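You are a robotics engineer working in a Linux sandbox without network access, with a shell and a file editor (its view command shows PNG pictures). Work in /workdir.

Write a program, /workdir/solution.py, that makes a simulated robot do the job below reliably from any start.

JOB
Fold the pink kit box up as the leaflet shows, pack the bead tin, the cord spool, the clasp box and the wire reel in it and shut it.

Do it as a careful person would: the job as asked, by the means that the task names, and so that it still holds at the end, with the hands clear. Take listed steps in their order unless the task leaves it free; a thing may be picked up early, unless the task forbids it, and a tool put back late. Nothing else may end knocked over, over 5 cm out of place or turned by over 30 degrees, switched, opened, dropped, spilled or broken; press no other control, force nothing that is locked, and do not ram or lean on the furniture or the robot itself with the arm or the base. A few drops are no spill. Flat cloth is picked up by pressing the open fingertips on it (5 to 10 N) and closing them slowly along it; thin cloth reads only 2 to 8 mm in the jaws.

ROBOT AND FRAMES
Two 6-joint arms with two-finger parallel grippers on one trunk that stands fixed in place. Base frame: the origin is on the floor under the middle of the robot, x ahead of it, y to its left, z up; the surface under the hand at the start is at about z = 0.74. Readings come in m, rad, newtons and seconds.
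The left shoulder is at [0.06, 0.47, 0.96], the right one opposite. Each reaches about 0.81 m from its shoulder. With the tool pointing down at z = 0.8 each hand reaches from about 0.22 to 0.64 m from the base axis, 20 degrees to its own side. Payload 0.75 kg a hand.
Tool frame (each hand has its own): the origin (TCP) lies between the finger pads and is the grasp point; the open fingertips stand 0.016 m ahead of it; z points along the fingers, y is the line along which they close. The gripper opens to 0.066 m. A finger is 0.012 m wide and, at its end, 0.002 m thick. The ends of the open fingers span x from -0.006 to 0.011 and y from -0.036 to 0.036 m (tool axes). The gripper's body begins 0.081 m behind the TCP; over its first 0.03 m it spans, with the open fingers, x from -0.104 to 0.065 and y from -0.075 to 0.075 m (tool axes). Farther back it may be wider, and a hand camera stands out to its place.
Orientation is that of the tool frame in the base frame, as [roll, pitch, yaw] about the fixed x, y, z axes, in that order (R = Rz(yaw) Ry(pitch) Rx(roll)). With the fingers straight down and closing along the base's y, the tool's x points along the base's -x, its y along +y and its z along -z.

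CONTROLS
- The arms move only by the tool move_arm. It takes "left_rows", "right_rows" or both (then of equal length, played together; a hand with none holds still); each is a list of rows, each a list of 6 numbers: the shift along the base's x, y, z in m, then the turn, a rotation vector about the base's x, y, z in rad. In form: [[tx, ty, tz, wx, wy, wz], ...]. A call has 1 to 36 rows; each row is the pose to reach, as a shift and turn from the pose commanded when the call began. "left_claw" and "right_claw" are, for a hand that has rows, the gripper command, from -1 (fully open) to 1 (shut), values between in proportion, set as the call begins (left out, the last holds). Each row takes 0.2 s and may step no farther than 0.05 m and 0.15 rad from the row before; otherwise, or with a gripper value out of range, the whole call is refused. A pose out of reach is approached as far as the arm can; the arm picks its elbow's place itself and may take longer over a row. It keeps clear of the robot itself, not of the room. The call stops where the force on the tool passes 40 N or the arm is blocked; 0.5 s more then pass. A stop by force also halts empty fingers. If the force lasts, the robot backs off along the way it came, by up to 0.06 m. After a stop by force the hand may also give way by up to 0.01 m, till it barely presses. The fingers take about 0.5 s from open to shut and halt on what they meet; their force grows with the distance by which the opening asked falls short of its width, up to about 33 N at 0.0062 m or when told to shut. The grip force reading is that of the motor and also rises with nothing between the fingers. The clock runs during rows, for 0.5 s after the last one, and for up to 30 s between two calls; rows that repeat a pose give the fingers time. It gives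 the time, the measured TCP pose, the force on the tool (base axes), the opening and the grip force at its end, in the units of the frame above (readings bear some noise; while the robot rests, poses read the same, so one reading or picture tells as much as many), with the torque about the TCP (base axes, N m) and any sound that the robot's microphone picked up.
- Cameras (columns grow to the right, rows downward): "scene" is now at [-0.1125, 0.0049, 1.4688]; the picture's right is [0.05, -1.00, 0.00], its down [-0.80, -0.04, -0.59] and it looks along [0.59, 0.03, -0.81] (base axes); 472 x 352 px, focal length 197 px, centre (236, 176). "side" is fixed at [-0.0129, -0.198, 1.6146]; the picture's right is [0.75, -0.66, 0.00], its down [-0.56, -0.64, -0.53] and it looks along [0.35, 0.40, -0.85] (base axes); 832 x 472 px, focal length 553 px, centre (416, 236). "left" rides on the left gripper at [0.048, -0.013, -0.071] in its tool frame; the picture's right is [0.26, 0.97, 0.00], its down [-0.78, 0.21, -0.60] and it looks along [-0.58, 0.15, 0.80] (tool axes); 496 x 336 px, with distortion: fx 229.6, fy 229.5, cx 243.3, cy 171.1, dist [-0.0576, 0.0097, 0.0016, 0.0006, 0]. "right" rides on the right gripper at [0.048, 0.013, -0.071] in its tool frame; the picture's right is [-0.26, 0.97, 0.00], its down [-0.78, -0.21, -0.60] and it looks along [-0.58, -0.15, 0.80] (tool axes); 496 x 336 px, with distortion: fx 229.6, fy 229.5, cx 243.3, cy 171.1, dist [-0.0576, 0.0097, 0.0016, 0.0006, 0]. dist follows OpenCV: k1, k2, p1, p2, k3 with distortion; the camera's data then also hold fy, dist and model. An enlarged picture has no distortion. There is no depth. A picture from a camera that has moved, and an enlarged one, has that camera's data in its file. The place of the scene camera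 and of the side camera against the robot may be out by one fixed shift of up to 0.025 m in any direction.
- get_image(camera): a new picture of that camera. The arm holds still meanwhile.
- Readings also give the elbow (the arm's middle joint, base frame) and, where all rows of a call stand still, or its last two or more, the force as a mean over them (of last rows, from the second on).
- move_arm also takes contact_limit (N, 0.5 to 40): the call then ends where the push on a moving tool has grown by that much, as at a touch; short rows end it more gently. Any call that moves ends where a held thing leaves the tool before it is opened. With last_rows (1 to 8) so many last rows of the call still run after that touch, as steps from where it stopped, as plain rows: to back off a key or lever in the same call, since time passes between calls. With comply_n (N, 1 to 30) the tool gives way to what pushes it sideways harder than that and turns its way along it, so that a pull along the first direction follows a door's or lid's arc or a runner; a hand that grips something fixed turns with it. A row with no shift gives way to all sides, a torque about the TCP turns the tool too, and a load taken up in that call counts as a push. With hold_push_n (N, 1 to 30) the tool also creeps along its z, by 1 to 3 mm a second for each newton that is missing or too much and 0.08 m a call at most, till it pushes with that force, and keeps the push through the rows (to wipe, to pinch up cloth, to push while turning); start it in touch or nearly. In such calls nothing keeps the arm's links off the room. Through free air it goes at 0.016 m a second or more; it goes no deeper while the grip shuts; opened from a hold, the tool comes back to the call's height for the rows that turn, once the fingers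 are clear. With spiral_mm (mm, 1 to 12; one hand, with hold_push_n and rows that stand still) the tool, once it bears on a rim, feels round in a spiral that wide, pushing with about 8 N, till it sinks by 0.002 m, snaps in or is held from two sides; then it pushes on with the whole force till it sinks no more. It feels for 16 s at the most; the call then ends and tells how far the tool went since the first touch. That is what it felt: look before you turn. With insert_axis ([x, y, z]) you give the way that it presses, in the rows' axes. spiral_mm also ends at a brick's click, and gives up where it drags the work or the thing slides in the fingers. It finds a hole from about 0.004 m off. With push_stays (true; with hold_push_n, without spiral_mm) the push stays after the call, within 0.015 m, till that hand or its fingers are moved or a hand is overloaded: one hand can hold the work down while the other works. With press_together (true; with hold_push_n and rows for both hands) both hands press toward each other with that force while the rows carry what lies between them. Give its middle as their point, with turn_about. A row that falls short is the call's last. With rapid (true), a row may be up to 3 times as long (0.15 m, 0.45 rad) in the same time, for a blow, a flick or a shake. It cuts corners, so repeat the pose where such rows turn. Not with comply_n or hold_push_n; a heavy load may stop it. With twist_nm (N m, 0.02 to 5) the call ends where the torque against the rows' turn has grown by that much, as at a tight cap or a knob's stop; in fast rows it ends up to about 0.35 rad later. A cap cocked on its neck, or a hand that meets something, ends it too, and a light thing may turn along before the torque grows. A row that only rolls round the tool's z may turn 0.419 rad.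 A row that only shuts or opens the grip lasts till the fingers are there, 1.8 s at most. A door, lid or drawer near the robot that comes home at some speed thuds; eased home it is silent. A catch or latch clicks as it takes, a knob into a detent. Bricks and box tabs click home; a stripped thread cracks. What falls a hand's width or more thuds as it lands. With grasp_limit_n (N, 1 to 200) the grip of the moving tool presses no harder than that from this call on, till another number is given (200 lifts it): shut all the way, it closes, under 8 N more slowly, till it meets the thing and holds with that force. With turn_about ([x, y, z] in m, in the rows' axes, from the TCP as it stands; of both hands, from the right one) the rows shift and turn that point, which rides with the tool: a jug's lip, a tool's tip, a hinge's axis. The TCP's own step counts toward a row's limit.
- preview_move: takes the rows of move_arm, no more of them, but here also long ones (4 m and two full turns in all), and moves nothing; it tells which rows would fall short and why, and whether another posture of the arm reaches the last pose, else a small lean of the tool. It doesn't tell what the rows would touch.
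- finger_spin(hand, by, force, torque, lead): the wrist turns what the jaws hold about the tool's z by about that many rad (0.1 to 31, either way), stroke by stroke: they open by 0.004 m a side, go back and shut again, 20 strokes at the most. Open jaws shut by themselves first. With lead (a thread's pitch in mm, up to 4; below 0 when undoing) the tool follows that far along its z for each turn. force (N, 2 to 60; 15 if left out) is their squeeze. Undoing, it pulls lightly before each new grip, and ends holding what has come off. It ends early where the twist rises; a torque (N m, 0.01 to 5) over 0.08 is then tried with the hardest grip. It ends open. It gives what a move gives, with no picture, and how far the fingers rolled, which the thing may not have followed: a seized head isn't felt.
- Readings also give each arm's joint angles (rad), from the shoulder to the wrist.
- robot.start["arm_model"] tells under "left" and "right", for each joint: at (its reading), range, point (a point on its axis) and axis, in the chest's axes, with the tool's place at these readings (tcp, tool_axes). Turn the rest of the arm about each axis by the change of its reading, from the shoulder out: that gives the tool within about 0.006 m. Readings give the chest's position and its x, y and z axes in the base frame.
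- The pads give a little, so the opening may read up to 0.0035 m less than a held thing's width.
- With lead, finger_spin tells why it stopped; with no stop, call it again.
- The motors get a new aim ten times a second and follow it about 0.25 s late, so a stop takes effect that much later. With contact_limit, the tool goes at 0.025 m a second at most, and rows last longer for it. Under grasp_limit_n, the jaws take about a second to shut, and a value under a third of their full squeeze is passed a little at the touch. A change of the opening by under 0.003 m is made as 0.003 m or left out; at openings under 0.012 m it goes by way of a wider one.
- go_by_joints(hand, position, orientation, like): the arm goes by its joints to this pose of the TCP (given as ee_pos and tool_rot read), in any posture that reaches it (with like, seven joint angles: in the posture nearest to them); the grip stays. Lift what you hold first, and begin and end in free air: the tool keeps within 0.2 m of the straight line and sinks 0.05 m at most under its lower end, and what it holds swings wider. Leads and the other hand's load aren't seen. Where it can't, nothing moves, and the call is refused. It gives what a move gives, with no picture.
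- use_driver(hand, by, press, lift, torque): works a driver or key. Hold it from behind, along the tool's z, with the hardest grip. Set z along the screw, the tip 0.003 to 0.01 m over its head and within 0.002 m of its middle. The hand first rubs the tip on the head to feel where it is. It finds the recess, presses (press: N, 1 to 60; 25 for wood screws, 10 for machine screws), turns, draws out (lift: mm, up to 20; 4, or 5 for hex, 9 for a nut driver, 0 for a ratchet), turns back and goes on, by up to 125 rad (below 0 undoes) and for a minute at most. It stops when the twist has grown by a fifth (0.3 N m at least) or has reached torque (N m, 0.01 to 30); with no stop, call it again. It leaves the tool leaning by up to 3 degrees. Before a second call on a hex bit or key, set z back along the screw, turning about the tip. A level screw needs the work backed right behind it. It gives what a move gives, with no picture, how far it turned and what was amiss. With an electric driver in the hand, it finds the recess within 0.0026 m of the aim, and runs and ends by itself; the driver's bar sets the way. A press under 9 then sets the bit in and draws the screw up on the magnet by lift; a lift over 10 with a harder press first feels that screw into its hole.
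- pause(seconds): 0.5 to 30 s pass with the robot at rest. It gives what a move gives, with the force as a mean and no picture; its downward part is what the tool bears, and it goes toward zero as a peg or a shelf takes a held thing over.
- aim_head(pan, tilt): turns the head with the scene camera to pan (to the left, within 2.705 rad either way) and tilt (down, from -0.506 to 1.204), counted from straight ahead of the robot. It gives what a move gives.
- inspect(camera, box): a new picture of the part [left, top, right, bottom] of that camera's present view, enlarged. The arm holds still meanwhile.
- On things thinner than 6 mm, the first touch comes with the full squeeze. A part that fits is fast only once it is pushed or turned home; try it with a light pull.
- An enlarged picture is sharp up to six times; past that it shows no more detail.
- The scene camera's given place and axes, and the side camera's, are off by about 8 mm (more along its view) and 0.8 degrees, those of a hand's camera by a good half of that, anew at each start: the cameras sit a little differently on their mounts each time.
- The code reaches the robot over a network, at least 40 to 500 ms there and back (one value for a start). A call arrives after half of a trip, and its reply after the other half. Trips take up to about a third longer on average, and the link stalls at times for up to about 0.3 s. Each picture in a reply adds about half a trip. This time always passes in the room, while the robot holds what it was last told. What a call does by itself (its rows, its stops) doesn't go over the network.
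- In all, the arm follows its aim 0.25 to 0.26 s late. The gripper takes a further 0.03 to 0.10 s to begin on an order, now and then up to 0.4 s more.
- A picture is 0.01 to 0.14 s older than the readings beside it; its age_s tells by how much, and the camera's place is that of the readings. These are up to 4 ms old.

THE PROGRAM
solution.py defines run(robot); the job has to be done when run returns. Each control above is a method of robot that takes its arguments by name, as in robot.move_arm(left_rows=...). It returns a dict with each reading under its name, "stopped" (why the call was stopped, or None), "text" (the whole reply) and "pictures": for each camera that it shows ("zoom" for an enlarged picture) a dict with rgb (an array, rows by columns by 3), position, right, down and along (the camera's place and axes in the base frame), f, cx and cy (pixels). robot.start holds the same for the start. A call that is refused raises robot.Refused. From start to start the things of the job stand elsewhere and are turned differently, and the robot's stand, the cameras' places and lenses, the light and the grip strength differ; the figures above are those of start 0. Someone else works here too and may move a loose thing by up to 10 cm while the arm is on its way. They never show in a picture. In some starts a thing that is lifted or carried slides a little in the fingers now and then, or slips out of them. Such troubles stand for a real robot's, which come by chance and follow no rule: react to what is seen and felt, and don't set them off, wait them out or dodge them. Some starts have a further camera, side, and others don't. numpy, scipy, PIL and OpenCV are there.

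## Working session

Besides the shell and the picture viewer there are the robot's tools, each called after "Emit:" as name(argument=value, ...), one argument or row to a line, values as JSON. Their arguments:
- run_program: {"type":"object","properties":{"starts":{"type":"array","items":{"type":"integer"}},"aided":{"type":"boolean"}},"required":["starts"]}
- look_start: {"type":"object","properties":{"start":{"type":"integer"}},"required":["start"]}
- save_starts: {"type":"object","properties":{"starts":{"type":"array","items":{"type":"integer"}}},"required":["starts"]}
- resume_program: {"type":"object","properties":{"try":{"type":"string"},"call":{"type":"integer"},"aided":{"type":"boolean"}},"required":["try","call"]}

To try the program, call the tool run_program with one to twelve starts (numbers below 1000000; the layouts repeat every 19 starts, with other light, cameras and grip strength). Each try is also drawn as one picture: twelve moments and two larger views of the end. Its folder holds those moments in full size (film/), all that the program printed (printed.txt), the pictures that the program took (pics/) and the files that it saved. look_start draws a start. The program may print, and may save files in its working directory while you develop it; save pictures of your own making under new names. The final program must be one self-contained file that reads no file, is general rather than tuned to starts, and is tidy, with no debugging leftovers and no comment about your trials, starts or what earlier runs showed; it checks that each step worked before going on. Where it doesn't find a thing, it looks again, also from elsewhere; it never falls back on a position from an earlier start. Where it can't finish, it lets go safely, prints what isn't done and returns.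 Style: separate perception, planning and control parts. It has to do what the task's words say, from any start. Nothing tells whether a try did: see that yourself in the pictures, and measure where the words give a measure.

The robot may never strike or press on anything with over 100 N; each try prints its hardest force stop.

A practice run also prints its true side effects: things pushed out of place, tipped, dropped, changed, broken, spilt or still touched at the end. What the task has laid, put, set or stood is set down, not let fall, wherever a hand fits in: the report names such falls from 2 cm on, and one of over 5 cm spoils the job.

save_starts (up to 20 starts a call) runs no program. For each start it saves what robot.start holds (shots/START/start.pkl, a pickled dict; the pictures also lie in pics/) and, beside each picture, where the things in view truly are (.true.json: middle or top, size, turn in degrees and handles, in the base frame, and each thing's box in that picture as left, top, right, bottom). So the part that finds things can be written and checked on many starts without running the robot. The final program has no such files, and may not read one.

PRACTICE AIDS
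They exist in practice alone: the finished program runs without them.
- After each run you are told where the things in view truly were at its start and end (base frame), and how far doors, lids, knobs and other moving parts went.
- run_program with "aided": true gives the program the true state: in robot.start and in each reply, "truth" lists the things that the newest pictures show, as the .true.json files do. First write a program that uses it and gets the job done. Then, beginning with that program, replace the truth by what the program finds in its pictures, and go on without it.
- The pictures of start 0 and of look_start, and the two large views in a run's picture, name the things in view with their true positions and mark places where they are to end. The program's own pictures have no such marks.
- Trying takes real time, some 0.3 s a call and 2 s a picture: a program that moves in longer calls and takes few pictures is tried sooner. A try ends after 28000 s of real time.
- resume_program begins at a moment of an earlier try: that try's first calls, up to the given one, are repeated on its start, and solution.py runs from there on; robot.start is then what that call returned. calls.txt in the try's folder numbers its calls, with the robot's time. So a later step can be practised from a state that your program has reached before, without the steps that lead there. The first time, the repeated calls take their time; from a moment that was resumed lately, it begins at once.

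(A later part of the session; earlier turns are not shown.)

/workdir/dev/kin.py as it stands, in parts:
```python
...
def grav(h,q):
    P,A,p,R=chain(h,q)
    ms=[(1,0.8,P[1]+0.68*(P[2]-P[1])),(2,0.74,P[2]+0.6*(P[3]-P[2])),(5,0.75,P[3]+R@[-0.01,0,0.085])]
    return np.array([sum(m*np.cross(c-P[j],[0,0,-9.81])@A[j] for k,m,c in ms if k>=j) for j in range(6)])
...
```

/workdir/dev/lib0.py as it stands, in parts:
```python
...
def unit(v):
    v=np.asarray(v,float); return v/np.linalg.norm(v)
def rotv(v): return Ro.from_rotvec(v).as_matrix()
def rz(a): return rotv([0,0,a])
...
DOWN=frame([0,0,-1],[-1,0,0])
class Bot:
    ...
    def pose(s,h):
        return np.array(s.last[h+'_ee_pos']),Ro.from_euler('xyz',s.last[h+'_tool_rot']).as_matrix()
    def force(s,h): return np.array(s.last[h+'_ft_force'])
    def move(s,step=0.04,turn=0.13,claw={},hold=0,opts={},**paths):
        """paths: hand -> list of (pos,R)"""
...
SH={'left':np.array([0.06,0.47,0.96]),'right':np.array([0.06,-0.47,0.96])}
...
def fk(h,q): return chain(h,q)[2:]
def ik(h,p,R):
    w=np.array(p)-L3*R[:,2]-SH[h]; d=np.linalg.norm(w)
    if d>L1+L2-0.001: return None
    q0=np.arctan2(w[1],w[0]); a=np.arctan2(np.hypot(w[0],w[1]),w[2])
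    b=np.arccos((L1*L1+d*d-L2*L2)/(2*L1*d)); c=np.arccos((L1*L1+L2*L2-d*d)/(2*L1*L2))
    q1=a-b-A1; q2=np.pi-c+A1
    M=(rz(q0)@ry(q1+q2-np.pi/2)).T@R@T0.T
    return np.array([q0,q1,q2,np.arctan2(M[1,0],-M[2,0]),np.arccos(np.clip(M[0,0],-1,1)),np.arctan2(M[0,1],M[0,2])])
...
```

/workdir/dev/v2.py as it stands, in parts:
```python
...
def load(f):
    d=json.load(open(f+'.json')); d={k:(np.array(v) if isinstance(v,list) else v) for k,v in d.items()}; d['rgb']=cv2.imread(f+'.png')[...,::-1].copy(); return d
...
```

Emit:
run_program(
  starts=[4],
  aided=true,
)

```text
start 4: the program ran to its end; ended at 92 s after 44 calls; force stops 20, the hardest at 54 N; side effects: none; picture: runs/007_start4/film.png
truly, at the start (base frame, m): pink kit box middle [0.353, -0.049, 0.741], turned -80.0 degrees; bead tin middle [0.499, -0.306, 0.759], turned -88.0 degrees; pink kit box inside top [0.354, -0.048, 0.743], turned -80.0 degrees; cord spool middle [0.495, -0.226, 0.759], turned -88.0 degrees; clasp box middle [0.415, -0.229, 0.759], turned -88.0 degrees; wire reel middle [0.419, -0.309, 0.758], turned -88.0 degrees; goods board middle [0.457, -0.268, 0.745], turned -88.0 degrees; pink kit box left front ear middle [0.237, 0.043, 0.741], turned to -0.0 degrees (shut 90.0, open 0.0); pink kit box left side middle [0.333, 0.06, 0.741], turned to 0.0 degrees (shut 90.0, open 0.0); pink kit box front wall middle [0.259, -0.065, 0.741], turned to -0.0 degrees (shut 90.0, open 0.0); pink kit box wall top middle [0.232, -0.07, 0.741], turned to -0.0 degrees (shut 90.0, open 0.0); pink kit box inner wall middle [0.206, -0.075, 0.741], turned to -0.0 degrees (shut 90.0, open 0.0); pink kit box left back ear middle [0.426, 0.076, 0.741], turned to 0.0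 degrees (shut 90.0, open 0.0); pink kit box back wall middle [0.446, -0.032, 0.741], turned to -0.0 degrees (shut 90.0, open 0.0); pink kit box right front ear middle [0.276, -0.174, 0.741], turned to -0.0 degrees (shut 90.0, open 0.0); pink kit box right side middle [0.372, -0.157, 0.741], turned to 0.0 degrees (shut 90.0, open 0.0)
truly, at the end (base frame, m): pink kit box middle [0.353, -0.049, 0.741], turned -80.0 degrees; bead tin middle [0.499, -0.306, 0.759], turned -88.0 degrees; pink kit box inside top [0.354, -0.048, 0.743], turned -80.0 degrees; cord spool middle [0.495, -0.226, 0.759], turned -88.0 degrees; clasp box middle [0.415, -0.229, 0.759], turned -88.0 degrees; wire reel middle [0.419, -0.309, 0.758], turned -88.0 degrees; pink kit box left back ear middle [0.426, 0.076, 0.741], turned to 0.0 degrees (shut 90.0, open 0.0); pink kit box left side middle [0.333, 0.06, 0.741], turned to 0.0 degrees (shut 90.0, open 0.0); pink kit box left lid wing middle [0.52, 0.083, 0.741], turned to 0.0 degrees (shut 90.0, open 0.0); pink kit box left front ear middle [0.237, 0.043, 0.741], turned to -0.0 degrees (shut 90.0, open 0.0); pink kit box back wall middle [0.446, -0.032, 0.741], turned to -0.0 degrees (shut 90.0, open 0.0); pink kit box lid middle [0.535, -0.016, 0.741], turned to -0.0 degrees (shut 90.0, open 0.0); goods board middle [0.457, -0.268, 0.745], turned -88.0 degrees; pink kit box lid flap middle [0.619, -0.001, 0.741], turned to 0.0 degrees (shut 90.0, open 0.0); pink kit box front wall middle [0.259, -0.065, 0.741], turned to -0.0 degrees (shut 90.0, open 0.0); kit box leaflet middle [0.729, 0.354, 0.873], turned -78.0 degrees
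truly, parts that move: pink kit box left front ear turns from 90 (shut) to 0 (open) degrees: -0 at the start, -0 to -0 on the way, -0 at the end; pink kit box left side turns from 90 (shut) to 0 (open) degrees: 0 at the start, 0 to 0 on the way, 0 at the end; pink kit box front wall turns from 90 (shut) to 0 (open) degrees: -0 at the start, -0 to -0 on the way, -0 at the end; pink kit box wall top turns from 90 (shut) to 0 (open) degrees: -0 at the start, -0 to -0 on the way, -0 at the end; pink kit box inner wall turns from 90 (shut) to 0 (open) degrees: -0 at the start, -0 to -0 on the way, -0 at the end; pink kit box left back ear turns from 90 (shut) to 0 (open) degrees: 0 at the start, 0 to 0 on the way, 0 at the end; pink kit box back wall turns from 90 (shut) to 0 (open) degrees: -0 at the start, -0 to -0 on the way, -0 at the end; pink kit box right front ear turns from 90 (shut) to 0 (open) degrees: -0 at the start, -0 to -0 on the way, -0 at the end
. 0. 0.] [-0.7  2.7  3.5]
   >> stops so far: 13, the hardest at 46 N
   >> stopped in row 7 (left hand): the force on the tool passed its limit at 42 N (the readings are from after the stop); the commanded pose is now the measured one
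rad 74.7 [400. 224. 756.] [400.2 224.  756.2] [0. 0. 0. 0. 0. 0.] [-1.7 -0.2  4.3]
   >> stops so far: 14, the hardest at 46 N
   >> stopped in row 6 (left hand): the force on the tool passed its limit at 45 N (the readings are from after the stop); the commanded pose is now the measured one
rad 76.8 [400. 224. 756.] [400.4 223.6 756.5] [0. 0. 0. 0. 0. 0.] [-0.8 -0.6  5.4]
   >> stops so far: 15, the hardest at 46 N
   >> stopped in row 6 (left hand): the force on the tool passed its limit at 45 N (the readings are from after the stop); the commanded pose is now the measured one
rad 78.9 [400. 223. 756.] [400.5 223.4 756.5] [0. 0. 0. 0. 0. 0.] [ 0.5 -1.   5.3]
   >> stops so far: 16, the hardest at 46 N
   >> stopped in row 6 (left hand): the force on the tool passed its limit at 45 N (the readings are from after the stop); the commanded pose is now the measured one
rad 81.0 [401. 223. 756.] [400.6 223.1 756.5] [0. 0. 0. 0. 0. 0.] [ 0.8 -1.1  5.8]
   >> stops so far: 17, the hardest at 46 N
   >> stopped in row 7 (left hand): the force on the tool passed its limit at 46 N (the readings are from after the stop); the commanded pose is now the measured one
rad 83.2 [401. 223. 756.] [400.6 223.2 756.5] [0. 0. 0. 0. 0. 0.] [-0.7  1.3  5.2]
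   >> stops so far: 18, the hardest at 54 N
   >> stopped in row 7 (left hand): the force on the tool passed its limit at 54 N (the readings are from after the stop); the commanded pose is now the measured one
rad 85.5 [401. 223. 756.] [400.6 223.3 756.5] [0. 0. 0. 0. 0. 0.] [-0.8  1.8  4.5]
   >> stops so far: 19, the hardest at 54 N
   >> stopped in row 8 (left hand): the force on the tool passed its limit at 50 N (the readings are from after the stop); the commanded pose is now the measured one
rad 87.8 [400. 224. 756.] [400.5 223.5 756.5] [0. 0. 0. 0. 0. 0.] [-0.7  1.   5.2]
   >> stops so far: 20, the hardest at 54 N
   >> stopped in row 7 (left hand): the force on the tool passed its limit at 44 N (the readings are from after the stop); the commanded pose is now the measured one
rad 90.2 [401. 224. 757.] [400.6 223.5 756.6] [0. 0. 0. 0. 0. 0.] [-0.9  0.5  3.3]
   >> stops so far: 20, the hardest at 54 N
 91.9 [400. 220. 850.] [399.8 222.2 840.2] [ 6. 23. -0. -5. -5. 13.] [-0.4  0.4 -3.3]
```

```bash
cd /workdir; cat runs/007_start4/printed.txt | head -30
```

```text
 2.4 [400. 220. 900.] [397.7 222.  903.5] [  2.   0. -13.  -4.  36.   4.] [ 2.3 -1.7  1.1]
 4.0 [400. 220. 800.] [397.4 222.5 809.5] [  3. -23.   2.  -5.  33.   7.] [ 0.  -0.9  1.5]
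pause 5.5 [400. 220. 800.] [397.1 222.5 807.9] [  2. -20.   2.  -3.  31.   6.] [0.1 0.4 1.1]
pause 7.4 [400. 220. 800.] [396.9 222.7 807.6] [  2. -20.   3.  -3.  29.   6.] [ 1.2 -0.4  2.4]
pause 12.3 [400. 220. 800.] [396.6 223.1 807. ] [  2. -18.   3.  -3.  31.   6.] [-0.2 -0.1  1.1]
 13.6 [400. 220. 803.] [396.1 223.5 806.9] [  2. -12.   6.  -3.  25.   6.] [-0.4 -0.4 -0.1]
 14.7 [400. 220. 806.] [394.8 224.8 806.8] [ 3. -6.  8. -3. 25.  7.] [-0.3 -1.5 -0.9]
 15.9 [400. 220. 809.] [393.5 225.6 807.1] [ 3.  0.  9. -4. 26.  8.] [ 0.7 -0.5 -3. ]
 17.1 [400. 220. 812.] [392.6 226.3 808.5] [ 3.  3. 11. -3. 25.  7.] [ 1.9 -1.3 -3.3]
 18.2 [400. 220. 816.] [392.4 226.6 813. ] [ 3.  1. 12. -3. 26.  7.] [ 1.3 -2.5 -3.5]
 19.4 [400. 220. 820.] [391.7 227.2 815.8] [ 3.  2. 15. -3. 25.  7.] [ 0.7 -0.2 -2.5]
 20.6 [400. 220. 830.] [391.8 227.  825.8] [ 4.  3. 13. -4. 27.  8.] [-0.5 -0.1 -3.6]
pause 22.0 [400. 220. 830.] [392.  226.8 826.3] [ 3.  3. 11. -4. 29.  8.] [ 0.4  0.2 -2.7]
pause 23.9 [400. 220. 830.] [392.4 226.7 826.8] [ 3.  2. 11. -3. 29.  7.] [ 0.3  0.2 -2.8]
pause 28.9 [400. 220. 830.] [393.  226.3 827.9] [ 3. -1. 11. -2. 27.  6.] [ 0.9 -0.4 -3. ]
 30.4 [400. 220. 826.] [394.3 225.  828.1] [ 3. -9.  7. -5. 30.  8.] [-0.6 -0.2 -0.5]
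 32.2 [400. 220. 820.] [397.  223.2 827.4] [  3. -19.   3.  -3.  29.   7.] [-0.1  0.4  2.2]
 33.9 [400. 220. 810.] [397.9 222.8 818.1] [  4. -19.   1.  -4.  30.   8.] [1.2 0.  2.5]
 37.1 [400. 220. 770.] [398.2 222.4 778.5] [  3. -22.   3.  -3.  28.   7.] [ 1.  -0.7  2.3]
 39.0 [400. 220. 760.] [397.3 223.3 768.5] [  3. -24.   7.  -3.  29.   7.] [ 0.3 -0.8  1.8]
 41.0 [400. 220. 750.] [397.  223.4 758.5] [  3. -25.  10.  -3.  27.   7.] [0.  0.5 2. ]
 42.7 [400. 220. 745.] [397.1 223.3 756.4] [  3. -32.  10.  -3.  34.   7.] [-1.1  2.   9.1]
 44.5 [400. 220. 740.] [397.2 223.3 756.3] [  3. -44.  10.  -3.  45.   9.] [-4.9  4.6 18.1]
   >> stops so far: 1, the hardest at 41 N
   >> stopped in row 5 (left hand): the force on the tool passed its limit at 41 N (the readings are from after the stop); the commanded pose is now the measured one
 46.8 [398. 226. 756.] [398.2 226.2 756.3] [0. 0. 0. 0. 0. 0.] [0.1 1.5 0. ]
   >> stops so far: 2, the hardest at 45 N
   >> stopped in row 6 (left hand): the force on the tool passed its limit at 45 N (the readings are from after the stop); the commanded pose is now the measured one
 48.8 [399. 225. 756.] [399.3 224.9 756.5] [0. 0. 0. 0. 0. 0.] [-0.9  0.6  3. ]
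   >> stops so far: 3, the hardest at 45 N
```

```bash
cd /workdir; cat > dev/e3.py <<'E'
def run(robot):
    b=Bot(robot); F=open('out.txt','w')
    for h in b.cmd: b.cmd[h]=(b.cmd[h][0]+[-0.001,0.001,0.0116],DOWN)
    h='left';log=[]
    def go(p,tag='',**k):
        b.move(left=(np.array(p),DOWN),claw={'left':1},**k);show(tag)
    t=unit([0.25,0.34,0]);r=unit([0.34,-0.25,0]);M=np.array([r,t,[0,0,1]]);x,y=0.40,0.22;o=np.array([x,y,0.756])
    def show(tag=''):
        p,R=b.pose(h);q=ik(h,p,R);print(tag,(1000*M@(b.cmd[h][0]-o)).round(0),(1000*M@(p-o)).round(1),(1000*(q-ik(h,*b.cmd[h]))).round(0),(M@b.force(h)).round(1),file=F,flush=True)
    go([x,y,0.9]);go([x,y,0.80])
    for d in(2,4,8,12,10,8,6,4,0): go(np.array([x,y,0.80])+t*d/1000,'air tan',step=0.004)
    for d in(2,4,8,12,20,18,16,12,8,4,0): go(np.array([x,y,0.80])+r*d/1000,'air rad',step=0.004)
    z=0.755
    go([x,y,z],step=0.005,hold=2)
    for d in(3,6,9,12,16,20,30,20,10,0,-10,0): go(np.array([x,y,z])+t*d/1000,'tan',step=0.003)
    for d in(3,6,9,12,20,10,0,-10,-20,0): go(np.array([x,y,z])+r*d/1000,'rad',step=0.003)
    go([x,y,0.80])
    go([x,y,0.74],'cl',step=0.005,opts=dict(contact_limit=4))
    go([x,y,0.80])
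    go([x,y,0.77],step=0.005)
    go([x,y,0.77],'hp',hold=8,opts=dict(hold_push_n=4))
    print(b.last['text'],file=F,flush=True)
E
cat dev/lib0.py dev/e3.py > solution.py
```

```text
(no output)
```

Emit:
run_program(
  starts=[4],
)

```text
start 4: the program ran to its end; ended at 78 s after 50 calls; force stops 1, the hardest at 46 N; side effects: none; picture: runs/008_start4/film.png
truly, at the start (base frame, m): pink kit box middle [0.353, -0.049, 0.741], turned -80.0 degrees; bead tin middle [0.499, -0.306, 0.759], turned -88.0 degrees; pink kit box inside top [0.354, -0.048, 0.743], turned -80.0 degrees; cord spool middle [0.495, -0.226, 0.759], turned -88.0 degrees; clasp box middle [0.415, -0.229, 0.759], turned -88.0 degrees; wire reel middle [0.419, -0.309, 0.758], turned -88.0 degrees; goods board middle [0.457, -0.268, 0.745], turned -88.0 degrees; pink kit box left front ear middle [0.237, 0.043, 0.741], turned to -0.0 degrees (shut 90.0, open 0.0); pink kit box left side middle [0.333, 0.06, 0.741], turned to 0.0 degrees (shut 90.0, open 0.0); pink kit box front wall middle [0.259, -0.065, 0.741], turned to -0.0 degrees (shut 90.0, open 0.0); pink kit box wall top middle [0.232, -0.07, 0.741], turned to -0.0 degrees (shut 90.0, open 0.0); pink kit box inner wall middle [0.206, -0.075, 0.741], turned to -0.0 degrees (shut 90.0, open 0.0); pink kit box left back ear middle [0.426, 0.076, 0.741], turned to 0.0 degrees (shut 90.0, open 0.0); pink kit box back wall middle [0.446, -0.032, 0.741], turned to -0.0 degrees (shut 90.0, open 0.0); pink kit box right front ear middle [0.276, -0.174, 0.741], turned to -0.0 degrees (shut 90.0, open 0.0); pink kit box right side middle [0.372, -0.157, 0.741], turned to 0.0 degrees (shut 90.0, open 0.0)
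truly, at the end (base frame, m): pink kit box middle [0.353, -0.049, 0.741], turned -80.0 degrees; bead tin middle [0.499, -0.306, 0.759], turned -88.0 degrees; pink kit box inside top [0.354, -0.048, 0.743], turned -80.0 degrees; cord spool middle [0.495, -0.226, 0.759], turned -88.0 degrees; clasp box middle [0.415, -0.229, 0.759], turned -88.0 degrees; wire reel middle [0.419, -0.309, 0.758], turned -88.0 degrees; pink kit box left back ear middle [0.426, 0.076, 0.741], turned to 0.0 degrees (shut 90.0, open 0.0); pink kit box left side middle [0.333, 0.06, 0.741], turned to 0.0 degrees (shut 90.0, open 0.0); pink kit box left lid wing middle [0.52, 0.083, 0.741], turned to 0.0 degrees (shut 90.0, open 0.0); pink kit box left front ear middle [0.237, 0.043, 0.741], turned to -0.0 degrees (shut 90.0, open 0.0); pink kit box back wall middle [0.446, -0.032, 0.741], turned to -0.0 degrees (shut 90.0, open 0.0); pink kit box lid middle [0.535, -0.016, 0.741], turned to -0.0 degrees (shut 90.0, open 0.0); pink kit box lid flap middle [0.619, -0.001, 0.741], turned to 0.0 degrees (shut 90.0, open 0.0); pink kit box front wall middle [0.259, -0.065, 0.741], turned to -0.0 degrees (shut 90.0, open 0.0); goods board middle [0.457, -0.268, 0.745], turned -88.0 degrees; pink kit box wall top middle [0.232, -0.07, 0.741], turned to -0.0 degrees (shut 90.0, open 0.0)
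truly, parts that move: pink kit box left front ear turns from 90 (shut) to 0 (open) degrees: -0 at the start, -0 to -0 on the way, -0 at the end; pink kit box left side turns from 90 (shut) to 0 (open) degrees: 0 at the start, 0 to 0 on the way, 0 at the end; pink kit box front wall turns from 90 (shut) to 0 (open) degrees: -0 at the start, -0 to -0 on the way, -0 at the end; pink kit box wall top turns from 90 (shut) to 0 (open) degrees: -0 at the start, -0 to -0 on the way, -0 at the end; pink kit box inner wall turns from 90 (shut) to 0 (open) degrees: -0 at the start, -0 to -0 on the way, -0 at the end; pink kit box left back ear turns from 90 (shut) to 0 (open) degrees: 0 at the start, 0 to 0 on the way, 0 at the end; pink kit box back wall turns from 90 (shut) to 0 (open) degrees: -0 at the start, -0 to -0 on the way, -0 at the end; pink kit box right front ear turns from 90 (shut) to 0 (open) degrees: -0 at the start, -0 to -0 on the way, -0 at the end
   >> stops so far: 1, the hardest at 46 N
   >> stopped in row 3 (left hand): the force on the tool passed its limit at 46 N (the readings are from after the stop); the commanded pose is now the measured one
   >> stops so far: 1, the hardest at 46 N
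   >> stops so far: 1, the hardest at 46 N
   >> stops so far: 1, the hardest at 46 N
   >> stops so far: 1, the hardest at 46 N
   >> stops so far: 1, the hardest at 46 N
   >> stops so far: 1, the hardest at 46 N
   >> stops so far: 1, the hardest at 46 N
   >> stopped in row 13 (left hand): the force on the tool changed by as much as was asked; the commanded pose now lies on the row's line, as far along as the tool got
   >> stops so far: 1, the hardest at 46 N
   >> stops so far: 1, the hardest at 46 N
   >> stops so far: 1, the hardest at 46 N
```

```bash
cd /workdir; cat runs/008_start4/out.txt
```

```text
 [  0.   0. 144.] [ -1.5   0.5 138.8] [ 2. 11.  3. -3. -0.  3.] [1.  0.3 2. ]
 [ 0.  0. 44.] [-2.5  0.7 42. ] [ 2.  2.  5. -2.  1.  5.] [ 0.5 -0.6  1.4]
air tan [-0.  2. 44.] [-2.8  0.6 40.5] [-2.  5.  6. -3. -2.  3.] [-0.2  0.2  1.1]
air tan [-0.  4. 44.] [-3.1  2.2 39.8] [-4.  7.  6. -2. -1.  2.] [-1.3 -0.4  1.6]
air tan [-0.  8. 44.] [-3.2  6.2 39.6] [-4.  7.  6. -2. -2.  2.] [ 1.  -1.1  1.3]
air tan [ 0. 12. 44.] [-3.2 10.2 39.4] [-4.  8.  6. -1. -2.  2.] [ 1.1 -1.3  0.7]
air tan [ 0. 10. 44.] [-3.4 10.3 39.3] [ 1.  8.  7. -1. -3.  7.] [-0.6  0.1  1.4]
air tan [-0.  8. 44.] [-3.5 10.3 39.2] [ 7.  8.  6. -3. -1. 13.] [1.9 1.4 1.3]
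air tan [-0.  6. 44.] [-3.7  8.8 39.1] [ 8.  8.  7. -3. -2. 14.] [-0.3  0.2  1.5]
air tan [-0.  4. 44.] [-3.9  6.6 39. ] [ 7.  8.  7. -2. -2. 14.] [-0.1  0.2  1.3]
air tan [ 0.  0. 44.] [-3.8  3.  38.9] [ 8.  8.  7. -2. -2. 15.] [-1.7 -0.   0.3]
air rad [ 2.  0. 44.] [-4.5  3.2 38.2] [ 8.  5. 17. -2. -5. 13.] [-3.8  0.2  1.2]
air rad [ 4. -0. 44.] [-3.5  3.1 37.2] [ 8.  6. 19. -2. -5. 13.] [-5.3 -0.3  1.6]
air rad [ 8.  0. 44.] [ 0.   3.  37.4] [ 7.  4. 22. -1. -7. 12.] [-5.6  0.5  0.9]
air rad [12. -0. 44.] [ 4.4  2.6 37.4] [ 7.  4. 21. -3. -7. 13.] [-5.6  0.1  1.6]
air rad [20.  0. 44.] [12.6  2.4 37.2] [ 6.  5. 19. -2. -5. 11.] [-4.6  1.1  1.3]
air rad [18.  0. 44.] [13.   2.4 37.2] [ 7. 11.  9. -3. -2. 12.] [1.6 1.  1.5]
air rad [16. -0. 44.] [11.4  2.4 35.4] [ 6. 16.  6. -2. -3. 11.] [ 3.5  0.7 -0.7]
air rad [12. -0. 44.] [ 7.8  2.1 32.7] [ 6. 27. -1. -3.  1. 12.] [ 4.9  0.5 -1.4]
air rad [ 8.  0. 44.] [ 3.1  2.4 30.7] [ 6. 32. -2. -1.  1. 11.] [ 5.3  0.3 -1.8]
air rad [ 4. -0. 44.] [-0.9  2.3 31.1] [ 6. 31. -2. -1.  2. 11.] [ 5.4  0.  -2. ]
air rad [ 0.  0. 44.] [-5.   2.2 31.8] [ 6. 30. -2. -1.  3. 10.] [ 6.3  0.3 -3.2]
 [ 0.  0. -1.] [-2.2  2.3  0.3] [ 6. -4.  3. -2.  9. 13.] [-2.5  0.7 12.7]
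tan [ 0.  3. -1.] [-2.1  2.2  0.3] [-1. -4.  3. -2. 10.  5.] [-2.6 -0.3 12.4]
tan [-0.  6. -1.] [-2.1  2.2  0.3] [-8. -5.  4. -4.  8.  6.] [-4.5 -2.  12.2]
tan [-0.  9. -1.] [-2.   2.2  0.3] [-15.  -5.   3.  -4.   8.   2.] [-3.1 -1.7 14.5]
tan [ 0. 12. -1.] [-2.   2.2  0.2] [-21.  -4.   3.  -8.   8.   2.] [-2.3 -3.8 15. ]
tan [ 0. 16. -1.] [-1.8  2.1  0.3] [-29.  -5.   5. -12.   6.   2.] [-3.3 -5.9 12.4]
tan [-0. 20. -1.] [-1.7  2.1  0.2] [-37.  -5.   5. -15.   5.   3.] [-4.2 -6.2 13.2]
tan [ 0. 30. -1.] [-1.7  2.3  0.4] [-59.  -7.   7. -21.   6.  -0.] [-5.8 -9.6 12.7]
tan [-0. 20. -1.] [-1.7  2.8  0.3] [-34.  -5.   5. -20.   6.  13.] [-5.4 -5.6 15. ]
tan [ 0. 10. -1.] [-1.9  2.9  0.1] [-12.  -4.   4. -16.   7.  15.] [-5.5 -3.5 14. ]
tan [ 0.  0. -1.] [-2.1  2.9  0.2] [ 8. -4.  3. -3.  8. 16.] [-3.9  1.2 14.1]
tan [ -0. -10.  -1.] [-2.4  2.9  0.2] [28. -5.  5.  6.  7. 17.] [-5.3  4.7 14.4]
tan [ 0.  0. -1.] [-2.2  2.8  0.2] [ 5. -4.  3.  6.  9.  3.] [-4.4  1.1 12.9]
rad [ 3. -0. -1.] [-2.1  2.7  0.2] [ 6. -9. 12.  2.  9.  5.] [-9.7  1.3 14.3]
rad [ 6.  0. -1.] [-2.   2.7  0.1] [  5. -12.  20.   3.  11.   5.] [-12.9  -0.5  19. ]
rad [ 9.  0. -1.] [-1.8  2.6  0. ] [  6. -13.  23.   1.  19.   7.] [-16.3   0.3  20.9]
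rad [12. -0. -1.] [-1.2  2.2  0.1] [  5. -15.  26.  -1.  28.   8.] [-21.7  -0.6  26.2]
rad [-0.  4.  1.] [-0.1  4.4  0.7] [0. 0. 0. 0. 0. 0.] [ 1.6  0.  -0.5]
rad [10. -0. -1.] [3.7 2.9 0.2] [ 6. -8. 12.  3. 15.  8.] [-6.4  1.4 11.9]
rad [ 0.  0. -1.] [3.2 3.5 0.3] [ 6.  0. -7.  6. -2.  7.] [4.7 2.  4.3]
rad [-10.   0.  -1.] [-4.   2.8  0.3] [  6.   3. -12.   2.  -7.   3.] [7.2 1.6 2.7]
rad [-20.  -0.  -1.] [-14.9   2.2   0.5] [  5.   1. -11.   3.  -4.   2.] [6.7 0.1 1.4]
rad [ 0.  0. -1.] [-6.3 -1.8  0.4] [ -4. -13.  21.   1.   2.  -0.] [-10.4   0.4   8. ]
 [ 0.  0. 44.] [-4.6 -2.  34.7] [-4. 18.  7. -1. -6.  4.] [-0.9  0.6 -2.9]
cl [ 3. -2.  0.] [ 3.1 -2.2  0.3] [0. 0. 0. 0. 0. 0.] [-0.5 -0.2  2.1]
 [ 0.  0. 44.] [-4.7 -0.4 36.5] [-1. 14.  8. -0. -3.  5.] [-0.  -0.3 -3. ]
 [ 0.  0. 14.] [ 1.5 -0.2 18.2] [-0. -9. -2.  0.  5.  3.] [-1.8  0.1  1.1]
hp [ 0.  0. 14.] [ 2.1 -0.2  0.4] [ -0.  34.  -3.  -1. -37.   4.] [-4.3  0.1  5.6]
t: 78.2
left_ee_pos: [0.4016, 0.2186, 0.7564]
left_tool_rot: [-3.137, 0.005, 3.138]
left_ft_force: [-3.4, 2.6, 5.6]
left_mean force: [-1.56, 1.03, 2.39]
left_ft_torque: [0.1, 0.08, -0.08]
left_finger_gap: 0.0
left_grip_force: 0.0
left_joint angles: [0.634, 0.595, 0.0, 1.794, 0.002, 0.747, 0.628]
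left_elbow: [0.235, 0.3411, 1.175]
right_ee_pos: [0.3391, -0.4425, 0.9841]
right_tool_rot: [-3.14, -0.017, -3.14]
right_ft_force: [0.3, 0.7, -0.6]
right_mean force: [0.03, -0.15, -0.25]
right_ft_torque: [0.01, 0.02, 0.02]
right_finger_gap: 0.066
right_grip_force: 0.0
right_joint angles: [0.099, -0.211, 0.0, 2.058, 0.0, 1.312, 0.098]
right_elbow: [0.0548, -0.4701, 1.266]
left joints allow a turn about the tool's z of: [3.665, -2.443]
chest position: [-0.0003, 0.0002, 0.96]
chest axes: [[1.0, 0.0, 0.0001], [0.0, 1.0, 0.0], [-0.0001, 0.0, 1.0]]
head pan, tilt: [0.072, 1.026]
stops so far: 1, the hardest at 46 N
```

```bash
cd /workdir
cat > dev/e3.py <<'E'
def run(robot):
    b=Bot(robot); rng=np.random.default_rng(0); log=[]; q={}
    for h,s in(('left',1),('right',-1)):
        P=np.array([0.35,0.3*s,0.95])
        b.last=robot.go_by_joints(hand=h,position=list(P),orientation=list(Ro.from_matrix(DOWN).as_euler('xyz')));b.cmd[h]=(P,DOWN);q[h]=ik(h,P,DOWN)
        print(b.pose(h)[0]-P)
    goal={}
    for k in range(120):
        n=int(rng.integers(3,9));paths={}
        for h,s in(('left',1),('right',-1)):
            while k%15==0:
                p=np.array([rng.uniform(0.3,0.5),s*rng.uniform(0.13,0.25),rng.uniform(0.86,0.92)]);az=np.arctan2(*(p-SH[h])[1::-1])
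                g=ik(h,p,rz(az)@rotv([rng.uniform(-.6,.6),rng.uniform(-0.7,0.3),0])@rz(rng.uniform(-1,1))@DOWN)
                if g is not None and g[2]>0.7 and g[4]>0.5: goal[h]=g;break
            while True:
                d=np.where(rng.uniform(-0.25,0.25,6)<goal[h]-q[h],1,-1)*rng.uniform(0.03,0.07,6)*[.6,1,1.3,1.3,1.3,1.5]
                d*=np.where(rng.random(6)<0.1,-1,1)
                p=fk(h,q[h]+d)[0]
                if p[2]>0.83 and 0.3>p[1]*s-0.02>0.09 and 0.29<p[0]<0.52: break
            paths[h]=[fk(h,q[h]+d*i/n) for i in range(1,n+1)];q[h]=q[h]+d;paths[h+'d']=d
        b.move(left=paths['left'],right=paths['right'])
        for w in range(3 if k%8==0 else 1):
            if w: b.last=robot.pause(seconds=0.5 if w==1 else 3)
            for h in q: log.append((h,w,n,paths[h+'d'],q[h],ik(h,*b.pose(h)),b.force(h),b.last[h+'_ft_torque']))
    pickle.dump(log,open('log.pkl','wb'))
E
cat dev/lib0.py dev/e3.py > solution.py
```

```text
(no output)
```

Emit:
run_program(
  starts=[4,31],
  aided=true,
)

```text
start 4: the program ran to its end; ended at 336 s after 152 calls; force stops 0; side effects: none; picture: runs/009_start4/film.png
truly, at the start (base frame, m): pink kit box middle [0.353, -0.049, 0.741], turned -80.0 degrees; bead tin middle [0.499, -0.306, 0.759], turned -88.0 degrees; pink kit box inside top [0.354, -0.048, 0.743], turned -80.0 degrees; cord spool middle [0.495, -0.226, 0.759], turned -88.0 degrees; clasp box middle [0.415, -0.229, 0.759], turned -88.0 degrees; wire reel middle [0.419, -0.309, 0.758], turned -88.0 degrees; goods board middle [0.457, -0.268, 0.745], turned -88.0 degrees; pink kit box left front ear middle [0.237, 0.043, 0.741], turned to -0.0 degrees (shut 90.0, open 0.0); pink kit box left side middle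 [0.333, 0.06, 0.741], turned to 0.0 degrees (shut 90.0, open 0.0); pink kit box front wall middle [0.259, -0.065, 0.741], turned to -0.0 degrees (shut 90.0, open 0.0); pink kit box wall top middle [0.232, -0.07, 0.741], turned to -0.0 degrees (shut 90.0, open 0.0); pink kit box inner wall middle [0.206, -0.075, 0.741], turned to -0.0 degrees (shut 90.0, open 0.0); pink kit box left back ear middle [0.426, 0.076, 0.741], turned to 0.0 degrees (shut 90.0, open 0.0); pink kit box back wall middle [0.446, -0.032, 0.741], turned to -0.0 degrees (shut 90.0, open 0.0); pink kit box right front ear middle [0.276, -0.174, 0.741], turned to -0.0 degrees (shut 90.0, open 0.0); pink kit box right side middle [0.372, -0.157, 0.741], turned to 0.0 degrees (shut 90.0, open 0.0)
truly, at the end (base frame, m): pink kit box middle [0.353, -0.049, 0.741], turned -80.0 degrees; bead tin middle [0.499, -0.306, 0.759], turned -88.0 degrees; pink kit box inside top [0.354, -0.048, 0.743], turned -80.0 degrees; cord spool middle [0.495, -0.226, 0.759], turned -88.0 degrees; clasp box middle [0.415, -0.229, 0.759], turned -88.0 degrees; wire reel middle [0.419, -0.309, 0.758], turned -88.0 degrees; goods board middle [0.457, -0.268, 0.745], turned -88.0 degrees; pink kit box right side middle [0.372, -0.157, 0.741], turned to 0.0 degrees (shut 90.0, open 0.0); pink kit box right back ear middle [0.465, -0.14, 0.741], turned to 0.0 degrees (shut 90.0, open 0.0); pink kit box right front ear middle [0.276, -0.174, 0.741], turned to -0.0 degrees (shut 90.0, open 0.0); pink kit box left side middle [0.333, 0.06, 0.741], turned to 0.0 degrees (shut 90.0, open 0.0); pink kit box left back ear middle [0.426, 0.076, 0.741], turned to 0.0 degrees (shut 90.0, open 0.0); pink kit box right lid wing middle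 [0.555, -0.114, 0.741], turned to 0.0 degrees (shut 90.0, open 0.0); pink kit box left front ear middle [0.237, 0.043, 0.741], turned to -0.0 degrees (shut 90.0, open 0.0); pink kit box back wall middle [0.446, -0.032, 0.741], turned to -0.0 degrees (shut 90.0, open 0.0); pink kit box left lid wing middle [0.52, 0.083, 0.741], turned to 0.0 degrees (shut 90.0, open 0.0)
truly, parts that move: pink kit box left front ear turns from 90 (shut) to 0 (open) degrees: -0 at the start, -0 to -0 on the way, -0 at the end; pink kit box left side turns from 90 (shut) to 0 (open) degrees: 0 at the start, 0 to 0 on the way, 0 at the end; pink kit box front wall turns from 90 (shut) to 0 (open) degrees: -0 at the start, -0 to -0 on the way, -0 at the end; pink kit box wall top turns from 90 (shut) to 0 (open) degrees: -0 at the start, -0 to -0 on the way, -0 at the end; pink kit box inner wall turns from 90 (shut) to 0 (open) degrees: -0 at the start, -0 to -0 on the way, -0 at the end; pink kit box left back ear turns from 90 (shut) to 0 (open) degrees: 0 at the start, 0 to 0 on the way, 0 at the end; pink kit box back wall turns from 90 (shut) to 0 (open) degrees: -0 at the start, -0 to -0 on the way, -0 at the end; pink kit box right front ear turns from 90 (shut) to 0 (open) degrees: -0 at the start, -0 to -0 on the way, -0 at the end
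[-0.0024 -0.0015 -0.0075]
[-0.0042 -0.0041 -0.0063]

start 31: the program ran to its end; ended at 284 s after 152 calls; force stops 0; side effects: none; picture: runs/009_start31/film.png
truly, at the start (base frame, m): pink kit box middle [0.344, 0.076, 0.741], turned -74.0 degrees; bead tin middle [0.42, -0.151, 0.759], turned 10.0 degrees; pink kit box inside top [0.345, 0.076, 0.743], turned -74.0 degrees; cord spool middle [0.341, -0.165, 0.759], turned 10.0 degrees; clasp box middle [0.354, -0.244, 0.759], turned 10.0 degrees; wire reel middle [0.433, -0.23, 0.758], turned 10.0 degrees; pink kit box right side middle [0.374, -0.03, 0.741], turned to 0.0 degrees (shut 90.0, open 0.0); pink kit box front wall middle [0.252, 0.05, 0.741], turned to -0.0 degrees (shut 90.0, open 0.0); pink kit box back wall middle [0.435, 0.102, 0.741], turned to -0.0 degrees (shut 90.0, open 0.0); pink kit box right front ear middle [0.28, -0.057, 0.741], turned to -0.0 degrees (shut 90.0, open 0.0); pink kit box right back ear middle [0.465, -0.004, 0.741], turned to 0.0 degrees (shut 90.0, open 0.0); pink kit box wall top middle [0.226, 0.042, 0.741], turned to -0.0 degrees (shut 90.0, open 0.0); pink kit box left side middle [0.313, 0.182, 0.741], turned to 0.0 degrees (shut 90.0, open 0.0); pink kit box inner wall middle [0.201, 0.035, 0.741], turned to 0.0 degrees (shut 90.0, open 0.0); pink kit box left front ear middle [0.22, 0.155, 0.741], turned to -0.0 degrees (shut 90.0, open 0.0); pink kit box left back ear middle [0.404, 0.208, 0.741], turned to 0.0 degrees (shut 90.0, open 0.0)
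truly, at the end (base frame, m): pink kit box middle [0.344, 0.076, 0.741], turned -74.0 degrees; bead tin middle [0.42, -0.151, 0.759], turned 10.0 degrees; pink kit box inside top [0.345, 0.076, 0.743], turned -74.0 degrees; cord spool middle [0.341, -0.165, 0.759], turned 10.0 degrees; clasp box middle [0.354, -0.244, 0.759], turned 10.0 degrees; wire reel middle [0.433, -0.23, 0.758], turned 10.0 degrees; goods board middle [0.387, -0.198, 0.745], turned 10.0 degrees; pink kit box left side middle [0.313, 0.182, 0.741], turned to 0.0 degrees (shut 90.0, open 0.0); pink kit box left back ear middle [0.404, 0.208, 0.741], turned to 0.0 degrees (shut 90.0, open 0.0); pink kit box back wall middle [0.435, 0.102, 0.741], turned to -0.0 degrees (shut 90.0, open 0.0); pink kit box left front ear middle [0.22, 0.155, 0.741], turned to -0.0 degrees (shut 90.0, open 0.0); pink kit box left lid wing middle [0.497, 0.224, 0.741], turned to 0.0 degrees (shut 90.0, open 0.0); pink kit box lid middle [0.522, 0.127, 0.741], turned to 0.0 degrees (shut 90.0, open 0.0); pink kit box front wall middle [0.252, 0.05, 0.741], turned to -0.0 degrees (shut 90.0, open 0.0); pink kit box right side middle [0.374, -0.03, 0.741], turned to 0.0 degrees (shut 90.0, open 0.0); pink kit box right front ear middle [0.28, -0.057, 0.741], turned to -0.0 degrees (shut 90.0, open 0.0)
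truly, parts that move: pink kit box right side turns from 90 (shut) to 0 (open) degrees: 0 at the start, 0 to 0 on the way, 0 at the end; pink kit box front wall turns from 90 (shut) to 0 (open) degrees: -0 at the start, -0 to -0 on the way, -0 at the end; pink kit box back wall turns from 90 (shut) to 0 (open) degrees: -0 at the start, -0 to -0 on the way, -0 at the end; pink kit box right front ear turns from 90 (shut) to 0 (open) degrees: -0 at the start, -0 to -0 on the way, -0 at the end; pink kit box right back ear turns from 90 (shut) to 0 (open) degrees: 0 at the start, 0 to 0 on the way, 0 at the end; pink kit box wall top turns from 90 (shut) to 0 (open) degrees: -0 at the start, -0 to -0 on the way, -0 at the end; pink kit box left side turns from 90 (shut) to 0 (open) degrees: 0 at the start, 0 to 0 on the way, 0 at the end; pink kit box inner wall turns from 90 (shut) to 0 (open) degrees: 0 at the start, 0 to 0 on the way, 0 at the end
[-0.0013 -0.0009 -0.0073]
[ 0.0004 -0.0022 -0.007 ]
```

```bash
cd /workdir; cat > dev/servo3.py <<'E'
from kin import *
for run in('009_start4','009_start31'):
  log=pickle.load(open(f'runs/{run}/log.pkl','rb'))
  for h in('left','right'):
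    L=[l for l in log if l[0]==h];print(run,h)
    for j in range(6):
        S=[l for l in L if l[1]==0];g=np.array([grav(h,l[5])[j] for l in S]);d=np.array([l[3][j] for l in S]);n=np.array([l[2] for l in S]);y=np.array([l[5][j]-l[4][j] for l in S])*1000
        A=np.c_[np.ones(len(g)),g,np.sign(d),np.sign(d)*(np.abs(g)-np.abs(g).mean()),d/n*100];co=np.linalg.lstsq(A,y,rcond=None)[0]
        cr=[np.mean([(L[i][5][j]-L[i-w][5][j])*np.sign(L[i][3][j])*1000 for i in range(len(L)) if L[i][1]==w]) for w in(1,2)]
        print(j,co.round(2),'res %.1f'%np.std(y-A@co),'g %.2f %.2f'%(g.mean(),g.std()),'creep',np.round(cr,1))
E
python3 dev/servo3.py
```

```text
009_start4 left
0 [ 0.17  0.   -5.97  0.    1.12] res 2.1 g 0.00 0.00 creep [0.2 0.8]
1 [ -0.2    2.96 -11.04  -1.27  -0.26] res 2.0 g 6.05 0.72 creep [1.  1.9]
2 [ 1.57  1.95 -7.2  -0.85 -0.89] res 2.9 g 3.24 0.24 creep [1.6 3.5]
3 [ 0.69 14.71 -3.27 -3.28  0.03] res 3.0 g 0.04 0.16 creep [0.5 0.6]
4 [ 0.79 10.74 -1.12  3.26 -1.  ] res 3.2 g 0.09 0.12 creep [1.4 1.9]
5 [-0.49 22.64 -5.39 32.21 -0.26] res 4.3 g -0.00 0.02 creep [0.  0.4]
009_start4 right
0 [-0.13  0.   -6.28  0.   -0.28] res 1.7 g 0.00 0.00 creep [0.7 1.5]
1 [  0.1    2.79 -11.39  -1.56  -0.02] res 2.2 g 6.03 0.67 creep [1.1 1.8]
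2 [ 0.82  2.51 -8.04 -0.23 -0.24] res 3.5 g 3.01 0.28 creep [1.7 3.5]
3 [-0.09 16.1  -2.55 -1.48 -0.23] res 3.0 g 0.08 0.13 creep [0.6 0.5]
4 [ 0.05  7.5   0.43 -1.09 -1.64] res 3.7 g 0.03 0.09 creep [1.2 1.5]
5 [ -1.34 -15.18  -5.72  14.8   -0.22] res 4.1 g -0.01 0.02 creep [0.7 1. ]
009_start31 left
0 [ 0.33  0.   -4.91  0.    0.14] res 1.5 g 0.00 0.00 creep [0.4 0.8]
1 [  2.76   2.48 -11.49  -1.35  -0.23] res 1.7 g 6.05 0.72 creep [0.5 1.4]
2 [ 0.31  2.5  -8.89 -1.33  0.21] res 2.9 g 3.24 0.24 creep [1.3 2.9]
3 [ 0.54 13.66 -3.45 -0.89 -0.04] res 2.9 g 0.04 0.16 creep [0.5 0.7]
4 [-0.01 11.74 -0.8  -2.48 -0.52] res 3.2 g 0.09 0.12 creep [0.5 1.1]
5 [ 0.36 41.22 -5.48  4.6  -0.39] res 3.5 g -0.00 0.02 creep [0.3 0.5]
009_start31 right
0 [-0.55  0.   -6.21  0.   -0.18] res 1.4 g 0.00 0.00 creep [0.5 1.4]
1 [ -2.84   3.21 -11.26  -1.14   0.04] res 1.5 g 6.02 0.67 creep [1.2 2.2]
2 [ 2.31  2.03 -7.55 -0.38 -0.32] res 2.5 g 3.01 0.28 creep [1.3 2.6]
3 [ 0.05 17.51 -1.78  6.39 -0.62] res 2.5 g 0.08 0.13 creep [0.3 0.6]
4 [ 0.13  9.57 -0.61  6.62 -1.32] res 2.8 g 0.03 0.09 creep [2.1 2.4]
5 [ -1.57  47.97  -5.41 -26.15  -0.65] res 3.5 g -0.01 0.02 creep [-0.4  0.2]
```

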